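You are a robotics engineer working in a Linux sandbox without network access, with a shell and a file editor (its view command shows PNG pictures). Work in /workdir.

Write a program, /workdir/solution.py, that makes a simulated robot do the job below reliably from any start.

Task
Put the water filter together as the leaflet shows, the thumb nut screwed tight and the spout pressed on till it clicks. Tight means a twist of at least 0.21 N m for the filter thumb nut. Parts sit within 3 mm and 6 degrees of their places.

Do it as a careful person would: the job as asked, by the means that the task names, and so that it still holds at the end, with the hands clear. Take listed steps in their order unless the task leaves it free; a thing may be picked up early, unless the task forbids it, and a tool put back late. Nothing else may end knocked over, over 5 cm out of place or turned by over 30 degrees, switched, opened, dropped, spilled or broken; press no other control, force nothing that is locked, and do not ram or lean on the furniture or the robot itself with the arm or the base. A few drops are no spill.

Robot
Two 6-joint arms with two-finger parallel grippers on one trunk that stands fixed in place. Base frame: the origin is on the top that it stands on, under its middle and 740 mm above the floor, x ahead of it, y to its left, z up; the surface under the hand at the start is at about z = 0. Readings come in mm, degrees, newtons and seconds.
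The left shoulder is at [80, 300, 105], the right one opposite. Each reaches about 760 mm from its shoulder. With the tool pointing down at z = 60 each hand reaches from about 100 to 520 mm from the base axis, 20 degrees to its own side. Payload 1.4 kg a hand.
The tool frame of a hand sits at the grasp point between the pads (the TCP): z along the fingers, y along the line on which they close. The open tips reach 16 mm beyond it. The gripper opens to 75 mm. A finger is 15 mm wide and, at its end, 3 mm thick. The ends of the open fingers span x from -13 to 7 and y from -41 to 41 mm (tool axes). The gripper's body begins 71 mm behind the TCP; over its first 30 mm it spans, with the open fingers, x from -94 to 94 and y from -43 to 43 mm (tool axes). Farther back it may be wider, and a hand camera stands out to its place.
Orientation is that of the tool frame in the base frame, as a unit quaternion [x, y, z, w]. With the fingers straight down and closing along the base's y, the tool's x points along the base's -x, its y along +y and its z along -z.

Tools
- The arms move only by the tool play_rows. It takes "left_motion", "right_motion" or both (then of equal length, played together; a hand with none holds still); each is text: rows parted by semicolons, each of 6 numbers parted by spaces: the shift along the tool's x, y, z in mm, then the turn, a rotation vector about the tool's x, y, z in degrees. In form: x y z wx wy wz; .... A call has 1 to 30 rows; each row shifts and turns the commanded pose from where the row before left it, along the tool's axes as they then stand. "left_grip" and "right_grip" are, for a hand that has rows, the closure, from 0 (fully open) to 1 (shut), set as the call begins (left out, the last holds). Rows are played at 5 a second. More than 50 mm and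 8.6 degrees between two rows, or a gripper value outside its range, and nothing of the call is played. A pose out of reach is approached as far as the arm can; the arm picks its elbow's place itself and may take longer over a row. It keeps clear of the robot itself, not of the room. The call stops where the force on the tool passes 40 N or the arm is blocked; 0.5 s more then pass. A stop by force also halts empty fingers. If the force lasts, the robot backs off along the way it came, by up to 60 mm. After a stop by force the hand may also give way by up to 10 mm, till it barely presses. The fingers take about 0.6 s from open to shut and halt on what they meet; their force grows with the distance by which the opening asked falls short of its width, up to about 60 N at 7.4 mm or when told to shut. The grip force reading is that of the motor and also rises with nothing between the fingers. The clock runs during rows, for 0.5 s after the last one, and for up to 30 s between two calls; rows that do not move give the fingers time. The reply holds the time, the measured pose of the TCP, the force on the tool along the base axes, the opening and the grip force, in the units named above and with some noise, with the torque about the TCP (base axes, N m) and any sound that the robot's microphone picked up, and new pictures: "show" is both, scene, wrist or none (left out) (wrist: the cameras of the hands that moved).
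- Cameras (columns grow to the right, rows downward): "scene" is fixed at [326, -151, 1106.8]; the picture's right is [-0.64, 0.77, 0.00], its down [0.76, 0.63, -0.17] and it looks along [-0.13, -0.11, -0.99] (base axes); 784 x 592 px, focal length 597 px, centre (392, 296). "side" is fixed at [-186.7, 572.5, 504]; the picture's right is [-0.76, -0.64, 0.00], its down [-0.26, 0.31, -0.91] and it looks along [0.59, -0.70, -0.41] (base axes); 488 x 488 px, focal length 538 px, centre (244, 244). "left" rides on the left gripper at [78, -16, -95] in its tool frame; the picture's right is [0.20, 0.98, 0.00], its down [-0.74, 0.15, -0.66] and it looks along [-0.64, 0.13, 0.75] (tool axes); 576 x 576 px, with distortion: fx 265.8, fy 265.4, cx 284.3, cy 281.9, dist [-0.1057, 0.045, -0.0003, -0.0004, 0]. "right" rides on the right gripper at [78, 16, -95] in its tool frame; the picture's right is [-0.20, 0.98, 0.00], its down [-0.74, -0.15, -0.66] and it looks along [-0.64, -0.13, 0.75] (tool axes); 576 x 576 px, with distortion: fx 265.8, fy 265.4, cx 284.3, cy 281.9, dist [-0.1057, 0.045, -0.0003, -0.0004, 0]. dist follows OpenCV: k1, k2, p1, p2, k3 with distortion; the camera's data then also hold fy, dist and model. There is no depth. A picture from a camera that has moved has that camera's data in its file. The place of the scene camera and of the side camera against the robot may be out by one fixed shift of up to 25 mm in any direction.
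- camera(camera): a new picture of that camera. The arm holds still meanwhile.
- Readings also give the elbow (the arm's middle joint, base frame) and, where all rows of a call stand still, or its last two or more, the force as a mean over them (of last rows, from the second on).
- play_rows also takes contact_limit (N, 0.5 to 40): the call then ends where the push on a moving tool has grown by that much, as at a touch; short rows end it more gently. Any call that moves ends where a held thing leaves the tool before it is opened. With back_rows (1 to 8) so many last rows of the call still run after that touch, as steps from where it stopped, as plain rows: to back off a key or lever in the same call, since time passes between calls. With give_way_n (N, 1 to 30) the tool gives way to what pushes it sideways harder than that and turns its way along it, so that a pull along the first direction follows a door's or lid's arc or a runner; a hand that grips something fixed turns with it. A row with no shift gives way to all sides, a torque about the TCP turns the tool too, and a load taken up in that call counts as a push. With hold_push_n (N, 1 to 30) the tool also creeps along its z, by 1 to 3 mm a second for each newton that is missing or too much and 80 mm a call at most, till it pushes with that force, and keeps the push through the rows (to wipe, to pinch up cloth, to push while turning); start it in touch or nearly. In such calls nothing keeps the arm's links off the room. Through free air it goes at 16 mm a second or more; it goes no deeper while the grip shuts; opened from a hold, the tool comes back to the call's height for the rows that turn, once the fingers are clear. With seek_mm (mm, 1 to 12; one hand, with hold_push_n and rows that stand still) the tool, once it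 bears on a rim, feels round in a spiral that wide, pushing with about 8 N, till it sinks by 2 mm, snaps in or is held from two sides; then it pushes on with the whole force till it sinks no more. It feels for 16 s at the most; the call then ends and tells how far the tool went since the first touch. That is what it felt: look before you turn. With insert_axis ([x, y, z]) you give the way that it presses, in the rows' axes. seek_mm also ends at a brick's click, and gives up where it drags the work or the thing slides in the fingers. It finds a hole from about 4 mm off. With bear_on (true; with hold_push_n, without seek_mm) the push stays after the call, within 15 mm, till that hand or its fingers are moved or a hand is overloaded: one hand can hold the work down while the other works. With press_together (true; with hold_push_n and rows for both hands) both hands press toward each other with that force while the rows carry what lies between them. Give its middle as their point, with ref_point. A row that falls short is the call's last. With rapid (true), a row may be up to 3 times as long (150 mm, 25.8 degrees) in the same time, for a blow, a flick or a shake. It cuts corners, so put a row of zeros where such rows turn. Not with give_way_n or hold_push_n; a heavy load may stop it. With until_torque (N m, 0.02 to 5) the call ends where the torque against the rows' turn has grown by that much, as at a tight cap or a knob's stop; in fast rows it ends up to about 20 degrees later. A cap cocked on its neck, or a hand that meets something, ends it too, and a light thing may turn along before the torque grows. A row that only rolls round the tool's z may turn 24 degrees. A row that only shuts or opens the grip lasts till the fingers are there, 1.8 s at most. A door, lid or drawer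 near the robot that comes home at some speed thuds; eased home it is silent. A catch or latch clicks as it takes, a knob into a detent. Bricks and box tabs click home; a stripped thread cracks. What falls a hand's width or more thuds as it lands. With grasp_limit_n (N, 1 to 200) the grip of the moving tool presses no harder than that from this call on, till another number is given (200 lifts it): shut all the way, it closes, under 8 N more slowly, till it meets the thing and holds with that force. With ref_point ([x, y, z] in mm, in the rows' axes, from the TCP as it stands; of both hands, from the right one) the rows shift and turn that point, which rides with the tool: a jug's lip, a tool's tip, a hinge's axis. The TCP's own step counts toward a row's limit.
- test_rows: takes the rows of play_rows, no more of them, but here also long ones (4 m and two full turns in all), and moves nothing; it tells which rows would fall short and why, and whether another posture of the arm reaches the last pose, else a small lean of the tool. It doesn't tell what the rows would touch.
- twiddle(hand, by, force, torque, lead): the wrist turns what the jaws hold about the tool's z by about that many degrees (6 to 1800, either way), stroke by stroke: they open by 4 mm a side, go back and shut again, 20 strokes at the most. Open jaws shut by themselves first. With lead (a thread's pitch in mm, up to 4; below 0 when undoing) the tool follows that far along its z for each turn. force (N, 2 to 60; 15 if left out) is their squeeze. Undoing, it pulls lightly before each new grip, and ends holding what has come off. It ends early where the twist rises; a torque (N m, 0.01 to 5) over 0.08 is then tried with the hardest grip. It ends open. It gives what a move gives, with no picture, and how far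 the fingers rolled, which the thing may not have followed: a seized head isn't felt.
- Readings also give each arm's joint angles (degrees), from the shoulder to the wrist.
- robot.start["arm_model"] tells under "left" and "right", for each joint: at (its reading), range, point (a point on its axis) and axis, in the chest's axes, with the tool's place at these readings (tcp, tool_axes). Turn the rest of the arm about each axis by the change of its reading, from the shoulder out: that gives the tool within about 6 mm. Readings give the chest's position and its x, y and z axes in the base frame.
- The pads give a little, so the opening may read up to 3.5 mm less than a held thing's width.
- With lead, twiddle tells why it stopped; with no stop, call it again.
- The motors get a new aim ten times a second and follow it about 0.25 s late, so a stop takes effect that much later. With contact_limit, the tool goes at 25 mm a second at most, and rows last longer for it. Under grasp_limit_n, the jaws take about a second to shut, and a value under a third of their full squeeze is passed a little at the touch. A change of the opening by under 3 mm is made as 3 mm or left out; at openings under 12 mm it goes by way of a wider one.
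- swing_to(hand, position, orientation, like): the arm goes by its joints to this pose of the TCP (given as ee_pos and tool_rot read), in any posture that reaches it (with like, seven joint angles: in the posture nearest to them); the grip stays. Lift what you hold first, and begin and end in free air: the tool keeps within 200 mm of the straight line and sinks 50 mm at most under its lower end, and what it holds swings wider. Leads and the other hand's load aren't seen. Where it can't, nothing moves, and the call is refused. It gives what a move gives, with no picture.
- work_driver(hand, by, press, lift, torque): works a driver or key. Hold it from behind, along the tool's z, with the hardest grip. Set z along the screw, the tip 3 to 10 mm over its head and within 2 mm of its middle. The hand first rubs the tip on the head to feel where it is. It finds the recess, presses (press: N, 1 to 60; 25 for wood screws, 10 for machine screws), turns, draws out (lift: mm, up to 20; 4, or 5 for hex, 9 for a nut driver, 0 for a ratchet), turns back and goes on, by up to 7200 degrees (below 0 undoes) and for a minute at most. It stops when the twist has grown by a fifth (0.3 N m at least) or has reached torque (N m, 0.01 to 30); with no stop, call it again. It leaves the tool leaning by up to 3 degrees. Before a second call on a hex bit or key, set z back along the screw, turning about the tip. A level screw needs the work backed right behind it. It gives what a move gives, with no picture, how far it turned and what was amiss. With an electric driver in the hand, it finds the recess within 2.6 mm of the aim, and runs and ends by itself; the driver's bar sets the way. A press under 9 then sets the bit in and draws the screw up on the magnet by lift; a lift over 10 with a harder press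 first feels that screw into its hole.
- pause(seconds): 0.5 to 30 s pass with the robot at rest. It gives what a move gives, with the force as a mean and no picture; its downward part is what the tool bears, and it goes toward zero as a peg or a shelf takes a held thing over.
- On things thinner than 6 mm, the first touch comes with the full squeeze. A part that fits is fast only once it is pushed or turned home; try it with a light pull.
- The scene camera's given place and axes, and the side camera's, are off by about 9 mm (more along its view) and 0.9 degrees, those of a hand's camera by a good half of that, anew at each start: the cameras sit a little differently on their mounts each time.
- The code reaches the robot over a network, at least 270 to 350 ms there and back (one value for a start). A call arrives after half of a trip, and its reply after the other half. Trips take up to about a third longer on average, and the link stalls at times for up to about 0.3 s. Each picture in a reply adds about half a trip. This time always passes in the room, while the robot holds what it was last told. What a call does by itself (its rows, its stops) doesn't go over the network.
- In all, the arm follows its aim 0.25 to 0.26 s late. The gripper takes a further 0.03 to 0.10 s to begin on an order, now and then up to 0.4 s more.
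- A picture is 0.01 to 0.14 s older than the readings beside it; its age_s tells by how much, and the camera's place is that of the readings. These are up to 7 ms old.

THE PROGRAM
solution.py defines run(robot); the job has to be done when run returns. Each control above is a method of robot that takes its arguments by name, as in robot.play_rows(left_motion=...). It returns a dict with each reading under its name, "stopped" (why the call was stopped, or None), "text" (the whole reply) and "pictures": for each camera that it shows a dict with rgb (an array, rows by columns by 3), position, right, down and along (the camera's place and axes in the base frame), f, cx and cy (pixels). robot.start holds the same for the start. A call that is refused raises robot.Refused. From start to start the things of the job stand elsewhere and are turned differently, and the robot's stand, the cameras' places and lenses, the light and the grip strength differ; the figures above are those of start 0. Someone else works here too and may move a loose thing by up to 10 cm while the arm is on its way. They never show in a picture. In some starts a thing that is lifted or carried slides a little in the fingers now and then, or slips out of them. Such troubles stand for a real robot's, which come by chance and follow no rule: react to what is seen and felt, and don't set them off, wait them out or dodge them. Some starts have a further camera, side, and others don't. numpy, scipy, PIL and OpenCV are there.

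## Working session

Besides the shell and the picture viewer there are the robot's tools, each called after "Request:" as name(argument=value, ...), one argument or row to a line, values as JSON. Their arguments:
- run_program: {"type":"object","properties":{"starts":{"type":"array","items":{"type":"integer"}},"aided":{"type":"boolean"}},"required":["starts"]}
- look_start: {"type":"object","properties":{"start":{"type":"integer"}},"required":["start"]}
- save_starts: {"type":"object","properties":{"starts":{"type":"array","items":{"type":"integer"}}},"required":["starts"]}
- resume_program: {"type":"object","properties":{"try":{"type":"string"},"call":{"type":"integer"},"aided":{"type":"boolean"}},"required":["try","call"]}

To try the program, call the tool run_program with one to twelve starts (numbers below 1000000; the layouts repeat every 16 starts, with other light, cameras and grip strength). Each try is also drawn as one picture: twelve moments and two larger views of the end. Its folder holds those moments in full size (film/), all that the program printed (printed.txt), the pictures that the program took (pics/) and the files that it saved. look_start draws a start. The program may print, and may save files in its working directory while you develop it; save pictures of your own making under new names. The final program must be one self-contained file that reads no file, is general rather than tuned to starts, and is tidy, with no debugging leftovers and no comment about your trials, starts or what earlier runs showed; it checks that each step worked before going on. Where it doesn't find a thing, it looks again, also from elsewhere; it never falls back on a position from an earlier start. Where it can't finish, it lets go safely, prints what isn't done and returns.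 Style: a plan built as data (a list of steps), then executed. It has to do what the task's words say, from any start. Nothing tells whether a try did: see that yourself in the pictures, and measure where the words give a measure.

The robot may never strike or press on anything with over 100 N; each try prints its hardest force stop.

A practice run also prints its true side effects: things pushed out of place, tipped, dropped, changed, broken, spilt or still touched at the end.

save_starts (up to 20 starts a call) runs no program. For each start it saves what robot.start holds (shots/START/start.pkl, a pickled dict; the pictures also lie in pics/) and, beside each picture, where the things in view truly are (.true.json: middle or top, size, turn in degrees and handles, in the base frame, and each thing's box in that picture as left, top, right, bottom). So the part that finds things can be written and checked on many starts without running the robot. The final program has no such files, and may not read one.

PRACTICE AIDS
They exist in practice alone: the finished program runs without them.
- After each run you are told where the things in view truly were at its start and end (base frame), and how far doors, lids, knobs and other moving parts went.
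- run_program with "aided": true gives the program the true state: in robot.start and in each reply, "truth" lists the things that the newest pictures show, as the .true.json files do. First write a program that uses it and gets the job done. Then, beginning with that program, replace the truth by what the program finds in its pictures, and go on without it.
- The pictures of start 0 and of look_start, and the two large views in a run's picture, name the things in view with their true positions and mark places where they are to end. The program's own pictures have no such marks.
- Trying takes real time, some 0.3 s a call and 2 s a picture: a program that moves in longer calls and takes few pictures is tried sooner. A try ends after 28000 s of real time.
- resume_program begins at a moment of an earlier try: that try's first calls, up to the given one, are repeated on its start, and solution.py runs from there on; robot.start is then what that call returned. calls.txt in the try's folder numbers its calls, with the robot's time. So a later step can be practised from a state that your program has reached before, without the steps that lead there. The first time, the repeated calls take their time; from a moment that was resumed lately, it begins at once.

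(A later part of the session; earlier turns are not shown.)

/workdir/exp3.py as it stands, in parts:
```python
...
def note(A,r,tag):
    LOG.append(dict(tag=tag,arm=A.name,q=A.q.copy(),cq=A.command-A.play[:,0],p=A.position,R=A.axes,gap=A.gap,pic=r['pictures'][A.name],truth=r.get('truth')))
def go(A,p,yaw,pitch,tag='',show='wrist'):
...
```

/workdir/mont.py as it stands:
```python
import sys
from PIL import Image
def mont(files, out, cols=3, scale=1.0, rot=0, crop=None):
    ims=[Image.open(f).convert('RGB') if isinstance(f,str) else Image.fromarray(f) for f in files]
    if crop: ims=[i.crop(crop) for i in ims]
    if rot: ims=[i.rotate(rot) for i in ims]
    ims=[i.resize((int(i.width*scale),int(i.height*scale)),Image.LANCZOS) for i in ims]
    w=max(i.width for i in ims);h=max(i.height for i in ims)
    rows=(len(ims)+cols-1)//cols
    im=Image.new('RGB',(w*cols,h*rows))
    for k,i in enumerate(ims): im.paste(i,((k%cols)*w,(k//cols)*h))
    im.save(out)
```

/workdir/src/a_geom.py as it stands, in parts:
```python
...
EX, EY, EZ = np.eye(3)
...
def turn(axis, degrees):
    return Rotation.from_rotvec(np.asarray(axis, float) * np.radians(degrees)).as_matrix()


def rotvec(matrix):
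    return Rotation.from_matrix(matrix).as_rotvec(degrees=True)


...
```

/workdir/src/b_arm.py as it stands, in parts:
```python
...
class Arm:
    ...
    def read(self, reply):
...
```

Request:
run_program(
  starts=[0,7,9],
  aided=true,
)

```text
start 0: the program ran to its end; ended at 170 s after 61 calls; force stops 0; side effects: none; picture: runs/007_start0/film.png
truly, at the start (base frame, mm): filter base middle [348.0, -243.0, 82.0], turned -57.0 degrees; seal ring middle [220.0, 124.0, 15.0], turned -89.0 degrees; strainer disc middle [260.0, -472.0, 17.0], turned -90.0 degrees; carbon cartridge middle [380.0, -540.0, 21.0], turned -90.0 degrees; strainer disc middle [260.0, -540.0, 17.0], turned -90.0 degrees; resin cartridge middle [380.0, -608.0, 21.0], turned -90.0 degrees; strainer disc middle [260.0, -608.0, 17.0], turned -90.0 degrees; mineral cartridge middle [380.0, -472.0, 21.0], turned -90.0 degrees; filter sleeve middle [380.0, 127.0, 64.0], turned -89.0 degrees; filter lid middle [296.0, 70.0, 14.0], turned -89.0 degrees; filter thumb nut middle [222.0, 14.0, 16.0], turned -89.0 degrees; filter spout middle [360.0, 12.0, 66.0], turned -179.0 degrees; cartridge tray middle [330.0, -540.0, 9.0], turned -90.0 degrees; small washing tub middle [315.0, -780.0, 45.0], turned -90.0 degrees; small yellow t-shirt middle [326.0, -788.0, 36.0], its own corners (two of the hem, then the upper outer ends) [[301.0, -836.0, 5.0], [309.0, -768.0, 5.0], [294.0, -704.0, 5.0], [367.0, -833.0, 5.0]], the middle of its top edge [344.0, -728.0, 40.0], 19% lying open; housing tray middle [296.0, 70.0, 10.0], turned -89.0 degrees
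truly, at the end (base frame, mm): filter base middle [472.0, -216.0, 82.0], turned -134.0 degrees; seal ring middle [220.0, 124.0, 15.0], turned -89.0 degrees; strainer disc middle [260.0, -472.0, 17.0], turned -90.0 degrees; carbon cartridge middle [380.0, -540.0, 21.0], turned -90.0 degrees; strainer disc middle [260.0, -540.0, 17.0], turned -90.0 degrees; resin cartridge middle [380.0, -608.0, 21.0], turned -90.0 degrees; strainer disc middle [260.0, -608.0, 17.0], turned -90.0 degrees; mineral cartridge middle [380.0, -472.0, 21.0], turned -90.0 degrees; filter sleeve middle [380.0, 127.0, 64.0], turned -89.0 degrees; filter lid middle [296.0, 70.0, 14.0], turned -89.0 degrees; filter thumb nut middle [222.0, 14.0, 16.0], turned -89.0 degrees; filter spout middle [360.0, 12.0, 66.0], turned -179.0 degrees; housing tray middle [296.0, 70.0, 10.0], turned -89.0 degrees; filter leaflet middle [647.0, -340.0, 133.0], turned -98.0 degrees
r base [ 254.81 -261.44   60.  ] None ["row 1 (row 1: the arm would meet the robot's body; short by 14.0 mm and 4.0 degrees)"]
r base [ 258.07 -212.38   80.  ] None ["row 1 (row 1: the arm would meet the robot's body; short by 28.0 mm and 7.0 degrees)"]
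r base [ 249.9  -262.42  240.  ] None ['row 1 (row 1: joint 4 at its end (1 is at the shoulder); short by 14.0 mm and 4.0 degrees)']
r carbon [ 380. -540.  130.] None ['row 2 (row 2: joint 4 at its end (1 is at the shoulder); short by 28.0 mm and 4.0 degrees)']
r carbon [ 380. -540.  130.] None ['row 2 (row 2: joint 4 at its end (1 is at the shoulder); short by 11.0 mm and 2.0 degrees)']
r carbon [ 380. -540.   65.] stopped in row 3 (right hand): the arm was blocked; the commanded pose is now the measured one ['row 2 (row 2: joint 4 at its end (1 is at the shoulder); short by 8.0 mm and 1.0 degrees)']
r carbon [ 380. -540.   70.] None ['row 6 (row 6: joint 4 at its end (1 is at the shoulder); short by 30.0 mm and 6.0 degrees)']
r carbon [ 380. -540.   70.] None ['row 5 (row 5: joint 4 at its end (1 is at the shoulder); short by 6.0 mm and 2.0 degrees)']

start 7: the program ran to its end; ended at 188 s after 64 calls; force stops 0; side effects: none; picture: runs/007_start7/film.png
truly, at the start (base frame, mm): filter base middle [266.0, 103.0, 82.0], turned 78.0 degrees; seal ring middle [243.0, 445.0, 15.0], turned -96.0 degrees; strainer disc middle [260.0, -172.0, 17.0], turned -90.0 degrees; carbon cartridge middle [380.0, -240.0, 21.0], turned -90.0 degrees; strainer disc middle [260.0, -240.0, 17.0], turned -90.0 degrees; resin cartridge middle [380.0, -308.0, 21.0], turned -90.0 degrees; strainer disc middle [260.0, -308.0, 17.0], turned -90.0 degrees; mineral cartridge middle [380.0, -172.0, 21.0], turned -90.0 degrees; filter sleeve middle [402.0, 427.0, 64.0], turned -96.0 degrees; filter lid middle [311.0, 382.0, 14.0], turned -96.0 degrees; filter thumb nut middle [230.0, 335.0, 16.0], turned -96.0 degrees; filter spout middle [366.0, 315.0, 66.0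], turned 174.0 degrees; cartridge tray middle [330.0, -240.0, 9.0], turned -90.0 degrees; housing tray middle [311.0, 382.0, 10.0], turned -96.0 degrees; small yellow t-shirt middle [326.0, -488.0, 36.0], its own corners (two of the hem, then the upper outer ends) [[301.0, -536.0, 5.0], [309.0, -468.0, 5.0], [294.0, -404.0, 5.0], [367.0, -533.0, 5.0]], the middle of its top edge [344.0, -428.0, 40.0], 19% lying open; small washing tub middle [315.0, -480.0, 45.0], turned -90.0 degrees
truly, at the end (base frame, mm): filter base middle [266.0, 103.0, 82.0], turned 78.0 degrees; seal ring middle [243.0, 445.0, 15.0], turned -96.0 degrees; strainer disc middle [260.0, -172.0, 17.0], turned -90.0 degrees; carbon cartridge middle [380.0, -240.0, 21.0], turned -90.0 degrees; strainer disc middle [260.0, -240.0, 17.0], turned -90.0 degrees; resin cartridge middle [380.0, -308.0, 21.0], turned -90.0 degrees; strainer disc middle [260.0, -308.0, 17.0], turned -90.0 degrees; mineral cartridge middle [380.0, -172.0, 21.0], turned -90.0 degrees; filter sleeve middle [402.0, 427.0, 64.0], turned -96.0 degrees; filter lid middle [311.0, 382.0, 14.0], turned -96.0 degrees; filter thumb nut middle [230.0, 335.0, 16.0], turned -96.0 degrees; filter spout middle [366.0, 313.0, 66.0], turned -179.0 degrees; housing tray middle [311.0, 382.0, 10.0], turned -96.0 degrees; cartridge tray middle [330.0, -240.0, 9.0], turned -90.0 degrees; small yellow t-shirt middle [326.0, -488.0, 36.0], its own corners (two of the hem, then the upper outer ends) [[301.0, -536.0, 5.0], [309.0, -468.0, 5.0], [294.0, -404.0, 5.0], [367.0, -533.0, 5.0]], the middle of its top edge [344.0, -428.0, 40.0], 19% lying open; small washing tub middle [315.0, -480.0, 45.0], turned -90.0 degrees
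l base [197.34 168.66  60.  ] None ["row 1 (row 1: the arm would meet the robot's body; short by 14.0 mm and 4.0 degrees)"]

start 9: the program ran to its end; ended at 181 s after 59 calls; force stops 0; side effects: none; picture: runs/007_start9/film.png
truly, at the start (base frame, mm): filter base middle [305.0, -233.0, 82.0], turned 83.0 degrees; seal ring middle [158.0, 142.0, 15.0], turned -82.0 degrees; strainer disc middle [210.0, -422.0, 17.0], turned -90.0 degrees; carbon cartridge middle [330.0, -490.0, 21.0], turned -90.0 degrees; strainer disc middle [210.0, -490.0, 17.0], turned -90.0 degrees; resin cartridge middle [330.0, -558.0, 21.0], turned -90.0 degrees; strainer disc middle [210.0, -558.0, 17.0], turned -90.0 degrees; mineral cartridge middle [330.0, -422.0, 21.0], turned -90.0 degrees; filter sleeve middle [316.0, 166.0, 64.0], turned -82.0 degrees; filter lid middle [240.0, 99.0, 14.0], turned -82.0 degrees; filter thumb nut middle [174.0, 34.0, 16.0], turned -82.0 degrees; filter spout middle [311.0, 49.0, 66.0], turned -172.0 degrees; cartridge tray middle [280.0, -490.0, 9.0], turned -90.0 degrees; small washing tub middle [265.0, -730.0, 45.0], turned -90.0 degrees; small yellow t-shirt middle [276.0, -738.0, 36.0], its own corners (two of the hem, then the upper outer ends) [[251.0, -786.0, 5.0], [259.0, -718.0, 5.0], [244.0, -654.0, 5.0], [317.0, -783.0, 5.0]], the middle of its top edge [294.0, -678.0, 40.0], 19% lying open; housing tray middle [240.0, 99.0, 10.0], turned -82.0 degrees
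truly, at the end (base frame, mm): filter base middle [305.0, -233.0, 82.0], turned 83.0 degrees; seal ring middle [158.0, 142.0, 15.0], turned -82.0 degrees; strainer disc middle [210.0, -422.0, 17.0], turned -90.0 degrees; carbon cartridge middle [265.0, -470.0, 21.0], turned -91.0 degrees; strainer disc middle [210.0, -490.0, 17.0], turned -90.0 degrees; resin cartridge middle [330.0, -558.0, 21.0], turned -90.0 degrees; strainer disc middle [210.0, -558.0, 17.0], turned -90.0 degrees; mineral cartridge middle [330.0, -422.0, 21.0], turned -90.0 degrees; filter sleeve middle [316.0, 166.0, 64.0], turned -82.0 degrees; filter lid middle [240.0, 99.0, 14.0], turned -82.0 degrees; filter thumb nut middle [174.0, 34.0, 16.0], turned -82.0 degrees; filter spout middle [311.0, 49.0, 66.0], turned -172.0 degrees; housing tray middle [240.0, 99.0, 10.0], turned -82.0 degrees; cartridge tray middle [280.0, -490.0, 9.0], turned -90.0 degrees; small yellow t-shirt middle [276.0, -738.0, 36.0], its own corners (two of the hem, then the upper outer ends) [[251.0, -786.0, 5.0], [259.0, -718.0, 5.0], [244.0, -654.0, 5.0], [317.0, -783.0, 5.0]], the middle of its top edge [294.0, -678.0, 40.0], 19% lying open; small washing tub middle [265.0, -730.0, 45.0], turned -90.0 degrees
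r base [ 208.54 -259.38  120.  ] None ["row 6 (row 6: the arm would meet the robot's body; short by 6.0 mm and 5.0 degrees)"]
r base [ 213.36 -258.06   60.  ] None ["row 1 (row 1: the arm would meet the robot's body; short by 17.0 mm and 6.0 degrees)"]
```

```bash
cd /workdir; cat > src/c_view.py <<'EOF'

# ---------------------------------------------------------------- pictures

class Pose:
    """A rigid placement: axes (columns) and origin."""

    def __init__(self, axes=None, origin=(0.0, 0.0, 0.0)):
        self.axes = np.eye(3) if axes is None else np.asarray(axes, float)
        self.origin = np.asarray(origin, float)

    def __mul__(self, other):
        return Pose(self.axes @ other.axes, self.axes @ other.origin + self.origin)

    def __call__(self, points):
        return np.asarray(points, float) @ self.axes.T + self.origin

    def inverse(self):
        return Pose(self.axes.T, -self.axes.T @ self.origin)

    def nudged(self, step):
        """Shifted by step[:3] (mm) and turned about the origin by step[3:] (degrees), outer axes."""
        return Pose(turn(step[3:], 1.0) @ self.axes, self.origin + step[:3])

    def minus(self, other):
        return np.r_[self.origin - other.origin, rotvec(self.axes @ other.axes.T)]


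class View:
    """A picture with its lens, prepared for measuring edges."""

    def __init__(self, picture):
        self.rgb = np.asarray(picture["rgb"])
        self.focal = np.array([picture["f"], picture.get("fy", picture["f"])], float)
        self.centre = np.array([picture["cx"], picture["cy"]], float) - 0.5
        self.radial = np.array(picture.get("dist", [0.0, 0.0])[:2], float)
        u, _, v = np.linalg.svd(np.array([picture["right"], picture["down"], picture["along"]], float).T)
        self.told = Pose(u @ v, picture["position"])
        self.size = np.array(self.rgb.shape[1::-1])
        light = np.sqrt(cv2.GaussianBlur(self.rgb.astype(np.float32), (0, 0), 0.7) + 8.0) * 16.0
        mix = np.array([[0.3, 0.5, 0.2], [0.8, -0.8, 0.0], [0.35, 0.35, -0.7]], np.float32)
        self.tones = cv2.transform(light, mix)
        self.slopes = {}

    def project(self, points):
        """Pixels of points given in the camera's axes."""
        flat = points[..., :2] / np.maximum(points[..., 2:], 1.0)
        r2 = np.minimum(np.sum(flat ** 2, -1, keepdims=True), 4.0)
        return flat * (1 + self.radial[0] * r2 + self.radial[1] * r2 ** 2) * self.focal + self.centre

    def rays(self, pixels):
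        bent = (np.asarray(pixels, float) - self.centre) / self.focal
        flat = bent
        for _ in range(8):
            r2 = np.sum(flat ** 2, -1, keepdims=True)
            flat = bent / (1 + self.radial[0] * r2 + self.radial[1] * r2 ** 2)
        return np.concatenate([flat, np.ones_like(flat[..., :1])], -1)

    def shows(self, pixels, border=3):
        return np.all((pixels > border) & (pixels < self.size - 1 - border), -1)

    @staticmethod
    def sample(image, pixels):
        """Values of an image at an array of (column, row) pairs with two leading axes."""
        return cv2.remap(image, pixels.astype(np.float32), None, cv2.INTER_LINEAR,
                         borderMode=cv2.BORDER_REPLICATE)

    def edges_across(self, pixels, normals, reach):
        """Offsets along the normals, and the signed tone slopes there."""
        offsets = np.arange(-reach - 1.0, reach + 1.01, 0.5)
        along = normals[:, ::-1] * [1.0, -1.0]
        line = pixels[:, None] + offsets[:, None] * normals[:, None]
        profile = sum(self.sample(self.tones, line + k * along[:, None]) for k in (-1.2, 0.0, 1.2)) / 3.0
        return offsets[1:-1], profile[:, 2:] - profile[:, :-2]

    def nearest_edges(self, pixels, normals, spread, polarity=None):
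        """For each sample, the offset of the likeliest edge along its normal and a weight for it."""
        offsets, slopes = self.edges_across(pixels, normals, np.ceil(2.5 * spread + 1))
        strength = np.linalg.norm(slopes, axis=-1)
        if polarity is not None:
            strength = strength * np.where(slopes[..., 0] * polarity[:, None] < 0, 0.2, 1.0)
        before, here, after = strength[:, :-2], strength[:, 1:-1], strength[:, 2:]
        peak = (here > before) & (here >= after)
        place = offsets[1:-1] + 0.25 * (before - after) / np.minimum(before - 2 * here + after, -1e-6) * peak
        odds = peak * here ** 2 / (here ** 2 + 5.0 ** 2) * (1 + here / 30.0) * np.exp(-0.5 * (place / spread) ** 2)
        best = np.argmax(odds, 1)
        pick = np.arange(len(pixels)), best
        return place[pick], odds[pick] / (odds.sum(1) + 0.15)

    def edge_support(self, pixels, normals, blur):
        """0 to 1 for each sample: how clearly an edge with that normal runs through it."""
        if blur not in self.slopes:
            smooth = cv2.GaussianBlur(self.tones, (0, 0), 0.6)
            dx, dy = (cv2.Sobel(smooth, cv2.CV_32F, *d, scale=0.125) for d in ((1, 0), (0, 1)))
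            xx, yy, xy = np.sum(dx * dx, -1), np.sum(dy * dy, -1), np.sum(dx * dy, -1)
            field = np.dstack([xx - yy, 2 * xy]) / (xx + yy + 4.0 ** 2)[..., None]
            self.slopes[blur] = cv2.GaussianBlur(field, (0, 0), blur) if blur else field
        field = self.sample(self.slopes[blur], pixels)
        nx, ny = normals[..., 0], normals[..., 1]
        return np.maximum(field[..., 0] * (nx * nx - ny * ny) + field[..., 1] * 2 * nx * ny, -0.1)

    def trace(self, points, tangents):
        """Pixels and picture normals of edge samples given in the camera's axes."""
        pixels = self.project(points)
        along = self.project(points + 0.2 * tangents) - pixels
        along /= np.linalg.norm(along, axis=-1, keepdims=True) + 1e-9
        return pixels, along[..., ::-1] * [1.0, -1.0]

EOF
cat > dev.py <<'EOF'
import glob,pickle,json,sys,os
exec(''.join(open(f).read() for f in sorted(glob.glob('/workdir/src/*.py'))))
from mont import mont
from PIL import Image
np.set_printoptions(suppress=True,linewidth=200,precision=2)
def overlay(view,pixels,crop=None,scale=3,w=None,gamma=0.7,size=None,rot=False):
    if crop is None:
        c=(pixels.min(0)+pixels.max(0))/2; h=np.ptp(pixels,axis=0).max()/2+15
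        crop=np.r_[c-h,c+h]
    x0,y0,x1,y1=crop
    if size: scale=size/(x1-x0)
    M=np.array([[scale,0,-x0*scale],[0,scale,-y0*scale]],float)
    im=cv2.warpAffine(view.rgb,M,(int(round((x1-x0)*scale)),int(round((y1-y0)*scale))),flags=cv2.INTER_CUBIC)
    im=(255*(im/255)**gamma).astype(np.uint8)
    for i,p in enumerate(pixels):
        q=(p-[x0,y0])*scale
        col=(0,255,0) if w is None or w[i]>0.4 else (255,0,255)
        cv2.circle(im,(int(q[0]*8),int(q[1]*8)),8,col,-1,cv2.LINE_AA,3)
    return im[::-1,::-1].copy() if rot else im
EOF
cat > fing.py <<'EOF'
from dev import *
MOUNT=Pose(Rotation.from_matrix(np.array([[0.2009,0.9796,0.0],[-0.738,0.1514,-0.6576],[-0.6426,0.1335,0.7545]]).T).as_matrix(),[78,-16,-95])
# precise nominal mount from data
ms=[]
for s in range(32):
    st=pickle.load(open(f'shots/{s}/start.pkl','rb'))
    for h in ('left','right'):
        T=Pose(Rotation.from_quat(st[h+'_tool_rot']).as_matrix(),st[h+'_ee_pos'])
        m=T.inverse()*View(st['pictures'][h]).told
        ms.append(np.r_[m.origin,m.axes.ravel()])
ms=np.array(ms)
np.set_printoptions(precision=4)
print(ms[::2].mean(0),ms[1::2].mean(0),ms[::2].std(0),sep='\n')
L=pickle.load(open('runs/007_start7/log.pkl','rb'))
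print([l['gap'] for l in L if l['tag']=='gap'])
mont([overlay(View(L[i]['pic']),np.zeros((0,2)),(80,220,480,460),1.5,gamma=0.55) for i in (0,2,4)],'v/a.png')
EOF
python3 fing.py
```

```text
[ 78.0606 -16.1522 -95.1037   0.203   -0.7385  -0.643    0.9792   0.1528   0.1336  -0.0004  -0.6567   0.7541]
[ 77.3964  16.1529 -94.9993  -0.2029  -0.7385  -0.643    0.9792  -0.1531  -0.1331  -0.0001  -0.6566   0.7542]
[0.674  0.238  0.795  0.0011 0.0008 0.001  0.0002 0.0011 0.0012 0.0011 0.0009 0.0008]
[75.0, 56.0, 38.1, 19.0, 0.0, 30.1, 74.6, 75.0, 56.0, 38.1, 19.0, 0.0, 30.1, 74.6]
```

View /workdir/v/a.png

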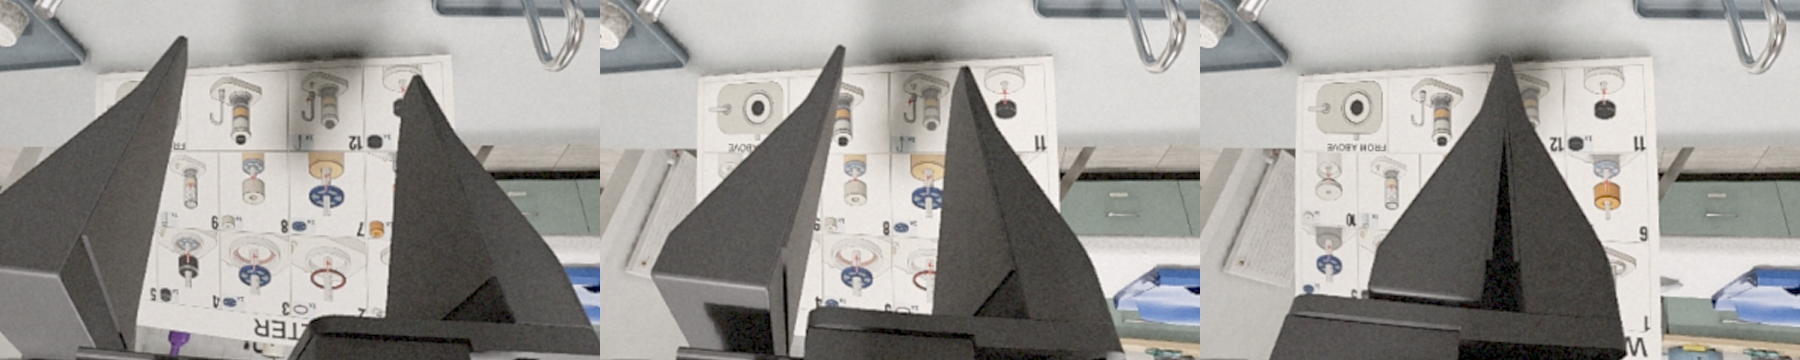

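```bash
cd /workdir; cat > fing.py <<'EOF'
from dev import *
u,_,vt=np.linalg.svd(np.array([[0.203,-0.7385,-0.643],[0.9792,0.153,0.1334],[0,-0.6567,0.7541]]))
ML=Pose(u@vt,[77.7,-16.15,-95.05])
Sy=np.diag([1.,-1,1]);Sx=np.diag([-1.,1,1])
MR=Pose(Sy@ML.axes@Sx,Sy@ML.origin)
v0=View(pickle.load(open('shots/0/start.pkl','rb'))['pictures']['left'])
def back(px,ax,val):
    d=ML.axes@v0.rays(np.array(px,float)); return ML.origin+d*(val-ML.origin[ax])/d[ax]
# segments: finger sign, p0, p1 (order so that normal points outward = brighter)
raw=[(-1,(214,254),(186,396),(1,-38.5),(1,-41)),
     (-1,(189,273),(208,248),(0,5),(0,4)),
     (-1,(99,343),(183,279),(0,10),(0,5)),
     (-1,(87,364),(95,348),(0,12),(0,10)),
     (1,(333.5,396),(342.5,287),(1,41),(1,38.5)),
     (1,(343.5,280),(349.5,270),(1,37.5),(1,37.5)),
     (1,(355,270.5),(372,301),(0,4),(0,3)),
     (1,(377,308),(428,371),(0,3),(0,0)),
     (1,(432,378),(445,409),(0,0),(0,-2))]
F=np.array([r[0] for r in raw]);V=np.array([[back(r[1],*r[3]),back(r[2],*r[4])] for r in raw])
V[:,:,1]-=F[:,None]*37.5
V0=V.copy()
N=[24,6,18,4,20,3,8,14,6]
seg=np.repeat(np.arange(len(N)),N);tt=np.concatenate([(np.arange(n)+.5)/n for n in N])
def pts(V,gap,side):
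    P=V[seg,0]+(V[seg,1]-V[seg,0])*tt[:,None]; P=P+np.outer(F[seg]*gap/2,EY)
    T=V[seg,1]-V[seg,0];T=T/np.linalg.norm(T,axis=1)[:,None]
    return (P,T) if side>0 else (P@Sy,-T@Sy)
data=[];cams={}
for s in range(32):
    st=pickle.load(open(f'shots/{s}/start.pkl','rb'))
    for h in ('left','right'): data.append([(s,h),View(st['pictures'][h]),75.])
for s in (0,7,9):
    for l in pickle.load(open(f'runs/007_start{s}/log.pkl','rb')):
        if l['tag']=='gap' and l['gap']>15: data.append([(s,l['arm']),View(l['pic']),l['gap']])
def trace(key,view,gap,V,x):
    sd=1 if key[1]=='left' else -1
    P,T=pts(V,gap,sd);M=(ML if sd>0 else MR).nudged(x).inverse()
    return view.trace(M(P),T@M.axes.T)
g=np.array([(a,b,c) for a in np.arange(-12,13,1.5) for b in np.arange(-12,13,1.5) for c in np.arange(-20,21,2)])
for key,view,gap in data[:64]:
    sd=1 if key[1]=='left' else -1;M0=ML if sd>0 else MR
    P,T=pts(V,gap,sd);Mi=M0.inverse()
    px,n=view.trace(Mi(P)[None]-g[:,None],(T@Mi.axes.T)[None])
    lum=view.tones[...,0]
    sc=np.tanh((view.sample(lum,px+3*n)-view.sample(lum,px-3*n))/25).mean(1)
    cams[key]=np.r_[M0.axes@g[sc.argmax()],0,0,0]
keys=list(cams)
from scipy.sparse import lil_matrix
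for spread in (3,2,1.5,1,1,0.7,0.7):
    obs=[]
    for key,view,gap in data:
        px,n=trace(key,view,gap,V,cams[key])
        off,w=view.nearest_edges(px,n,spread,np.ones(len(px)))
        w=w*((gap>50)|(seg>0))
        obs.append((px+off[:,None]*n,n,w))
    nv=V.size
    def res(x):
        Vx=x[:nv].reshape(V.shape);C=x[nv:].reshape(-1,6);out=[]
        for (key,view,gap),(t,n,w) in zip(data,obs):
            px,n2=trace(key,view,gap,Vx,C[keys.index(key)])
            out.append(np.sum((px-t)*n2,1)*np.sqrt(w)/0.7)
        out.append((C/[5,5,5,.4,.4,.4]).ravel());out.append((Vx-V0).ravel()/8)
        return np.concatenate(out)
    x=np.r_[V.ravel(),np.concatenate([cams[k] for k in keys])]
    m=len(seg)
    for it in range(3):
        r=res(x);Jm=np.zeros((len(r),len(x)))
        for k in range(nv):
            d=np.zeros(len(x));d[k]=1e-3;Jm[:,k]=(res(x+d)-r)/1e-3
        for k in range(6):
            d=np.zeros(len(x));d[nv+k::6]=1e-3;c=(res(x+d)-r)/1e-3
            for i,dd in enumerate(data): Jm[i*m:(i+1)*m,nv+keys.index(dd[0])*6+k]=c[i*m:(i+1)*m]
            for i in range(len(keys)): Jm[len(data)*m+i*6+k,nv+i*6+k]=c[len(data)*m+i*6+k]
        W=np.ones(len(r));W[:len(data)*m]=1/(1+(r[:len(data)*m]/spread)**2)
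        x=x-np.linalg.solve(Jm.T@(Jm*W[:,None]),Jm.T@(W*r))
    V=x[:nv].reshape(V.shape);C=x[nv:].reshape(-1,6);cams=dict(zip(keys,C))
    r=res(x)[:len(data)*m].reshape(len(data),m)*0.7
    print(spread,np.median(np.abs(r)),r.std())
print(np.c_[F,V.reshape(-1,6)])
print('rms per seg',[round(r[:,seg==k].std(),2) for k in range(len(N))])
Cc=np.array([np.r_[(ML if k[1]=='left' else MR).axes.T@c[:3],c[3:]] for k,c in cams.items()])
print(Cc.mean(0),Cc.std(0),np.abs(Cc).max(0));print(np.sort(r.std(1))[-6:])
pickle.dump((F,V,cams),open('fing.pkl','wb'))
ims=[]
for i in (int(np.argmax(r.std(1))),70,68):
    key,view,gap=data[i];ims.append(overlay(view,trace(key,view,gap,V,cams[key])[0],(80,220,480,460),1.5))
mont(ims,'v/a.png')
EOF
time python3 fing.py
```

```text
3 0.2342121702391875 0.9232338620594729
2 0.1697955573074288 0.6036610140552582
1.5 0.12811910036015964 0.40050320223397823
1 0.11426700375881912 0.33756591312525613
1 0.11889064604517387 0.3462860465335922
0.7 0.09815274823623266 0.25203527115540575
0.7 0.1152681862640465 0.2975318353944879
[[ -1.   -12.21   0.37   5.89 -52.96  -2.48 -34.43]
 [ -1.    14.22  -1.8  -11.79  10.05  -0.69   7.92]
 [ -1.     4.48 -24.27 -50.35   4.75  -9.19 -15.18]
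 [ -1.    10.71 -20.55 -62.45   6.87 -20.79 -59.55]
 [  1.   -38.11   1.37 -19.66 -24.66   0.53  -4.89]
 [  1.    -9.18  -0.09  13.28  -2.53  -0.04  16.28]
 [  1.     4.99   3.44   9.24   5.08   6.89 -10.58]
 [  1.     5.37   7.74 -13.88   5.34  20.1  -43.09]
 [  1.     4.82  22.56 -48.36   4.37  23.26 -53.57]]
rms per seg [np.float64(0.31), np.float64(0.57), np.float64(0.18), np.float64(0.24), np.float64(0.33), np.float64(0.29), np.float64(0.2), np.float64(0.16), np.float64(0.38)]
[ 0.41  0.13  0.54  0.09 -0.    0.05] [2.9  3.05 5.88 0.29 0.3  0.25] [ 8.68  6.59 12.73  0.79  0.68  0.57]
[0.39 0.39 0.39 0.39 0.45 0.58]
real	0m21.846s
user	0m23.634s
sys	0m1.337s
```

View /workdir/v/a.png

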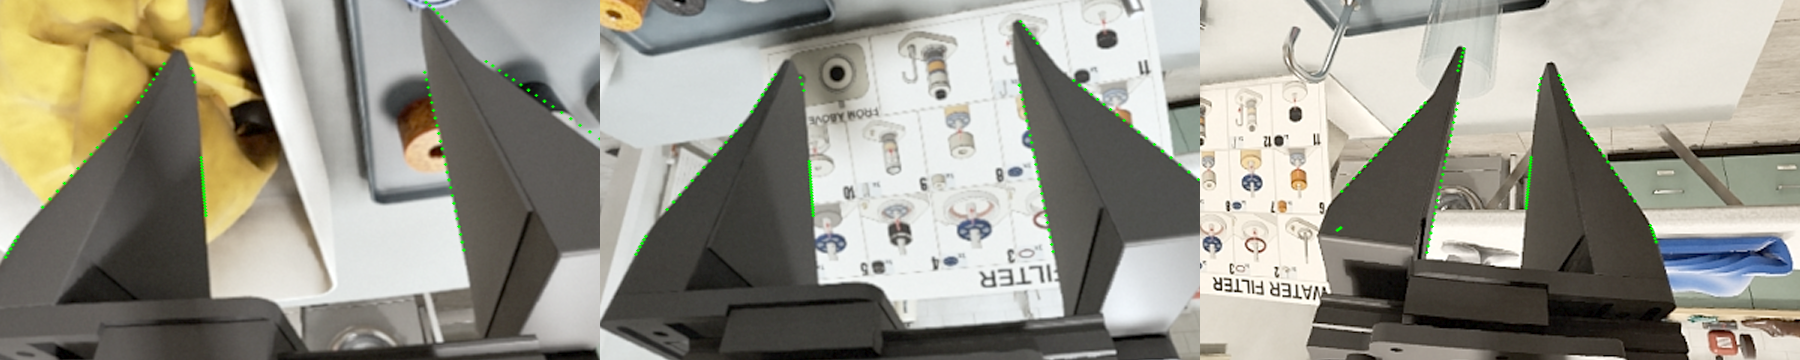

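```bash
cd /workdir; python3 - <<'EOF'
s=open('fing.py').read()
s=s.replace("out.append((C/[5,5,5,.4,.4,.4]).ravel());out.append((Vx-V0).ravel()/8)",
"out.append((C/[4,4,4,.3,.3,.3]).ravel());out.append((Vx-V0).ravel()/8)\n        Pp=Vx+F[:,None,None]*37.5*EY;out.append((v0.project(ML.nudged(C[0]).inverse()(Pp))-PX).ravel()/0.7)")
s=s.replace("V0=V.copy()","V0=V.copy();PX=np.array([[r[1],r[2]] for r in raw],float)")
s=s.replace("for spread in (3,2,1.5,1,1,0.7,0.7)","for spread in (3,3,2,2,1.5,1.5,1,1,1,0.7,0.7)")
s=s.replace("print(spread,np.median(np.abs(r)),r.std())","")
s=s.replace("[round(r[:,seg==k].std(),2) for k in range(len(N))]","np.array([r[:,seg==k].std() for k in range(len(N))])")
open('fing.py','w').write(s)
EOF
python3 fing.py
```

```text
[[ -1.    -4.82  -0.29  16.4  -57.3   -3.45 -40.36]
 [ -1.    14.21  -3.81 -23.77  10.23  -1.86   0.56]
 [ -1.     3.39 -25.84 -53.67   3.54  -9.54 -15.41]
 [ -1.     3.13 -26.32 -61.04   3.24 -26.24 -55.46]
 [  1.   -51.36   1.2  -34.43  -9.39  -1.41  11.74]
 [  1.    -6.16  -0.94  14.34   1.8   -0.89  14.43]
 [  1.     3.59   1.93  12.18   3.72   5.98 -11.17]
 [  1.     3.99   7.32 -15.86   3.94  21.14 -48.53]
 [  1.     3.06  22.51 -51.05   2.68  22.99 -63.33]]
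rms per seg [0.37 0.63 0.18 0.32 0.31 0.22 0.21 0.14 0.21]
[ 0.38  1.79  0.14  0.1  -0.02  0.03] [3.21 2.94 5.99 0.27 0.27 0.21] [ 9.73  8.38 12.55  0.82  0.62  0.5 ]
[0.39 0.39 0.39 0.42 0.43 0.48]
```

View /workdir/v/a.png

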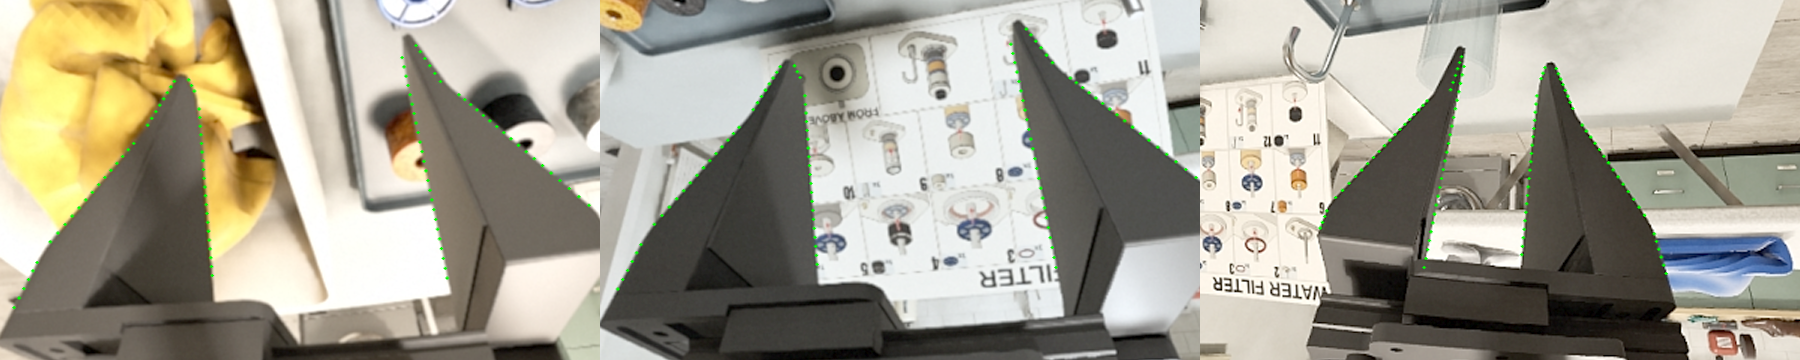

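```bash
cd /workdir && ls -la && wc -l src/*.py *.py
```

```text
total 88
drwxr-xr-x  8 agent agent  4096 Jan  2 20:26 .
drwxr-xr-x 22 root  root   4096 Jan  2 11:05 ..
-rw-r--r--  1 agent agent   940 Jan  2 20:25 dev.py
-rw-r--r--  1 agent agent  2281 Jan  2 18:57 exp1.py
-rw-r--r--  1 agent agent  2152 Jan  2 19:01 exp2.py
-rw-r--r--  1 agent agent  2131 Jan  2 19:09 exp3.py
-rw-r--r--  1 agent agent  6116 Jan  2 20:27 fing.pkl
-rw-r--r--  1 agent agent  4476 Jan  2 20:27 fing.py
-rw-r--r--  1 agent agent  1720 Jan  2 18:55 kin.py
-rw-r--r--  1 agent agent   588 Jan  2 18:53 mont.py
drwxr-xr-x  2 agent agent  4096 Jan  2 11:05 pics
drwxr-xr-x  9 agent agent  4096 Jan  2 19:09 runs
drwxr-xr-x 34 agent agent  4096 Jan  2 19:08 shots
-rw-r--r--  1 agent agent 10624 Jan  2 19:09 solution.py
drwxr-xr-x  2 agent agent  4096 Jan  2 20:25 src
drwxr-xr-x  3 agent agent  4096 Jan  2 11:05 start0
drwxr-xr-x  2 agent agent  4096 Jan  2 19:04 v
  103 src/a_geom.py
   91 src/b_arm.py
  107 src/c_view.py
   19 dev.py
   59 exp1.py
   35 exp2.py
   42 exp3.py
   88 fing.py
   41 kin.py
   12 mont.py
  236 solution.py
  833 total
```

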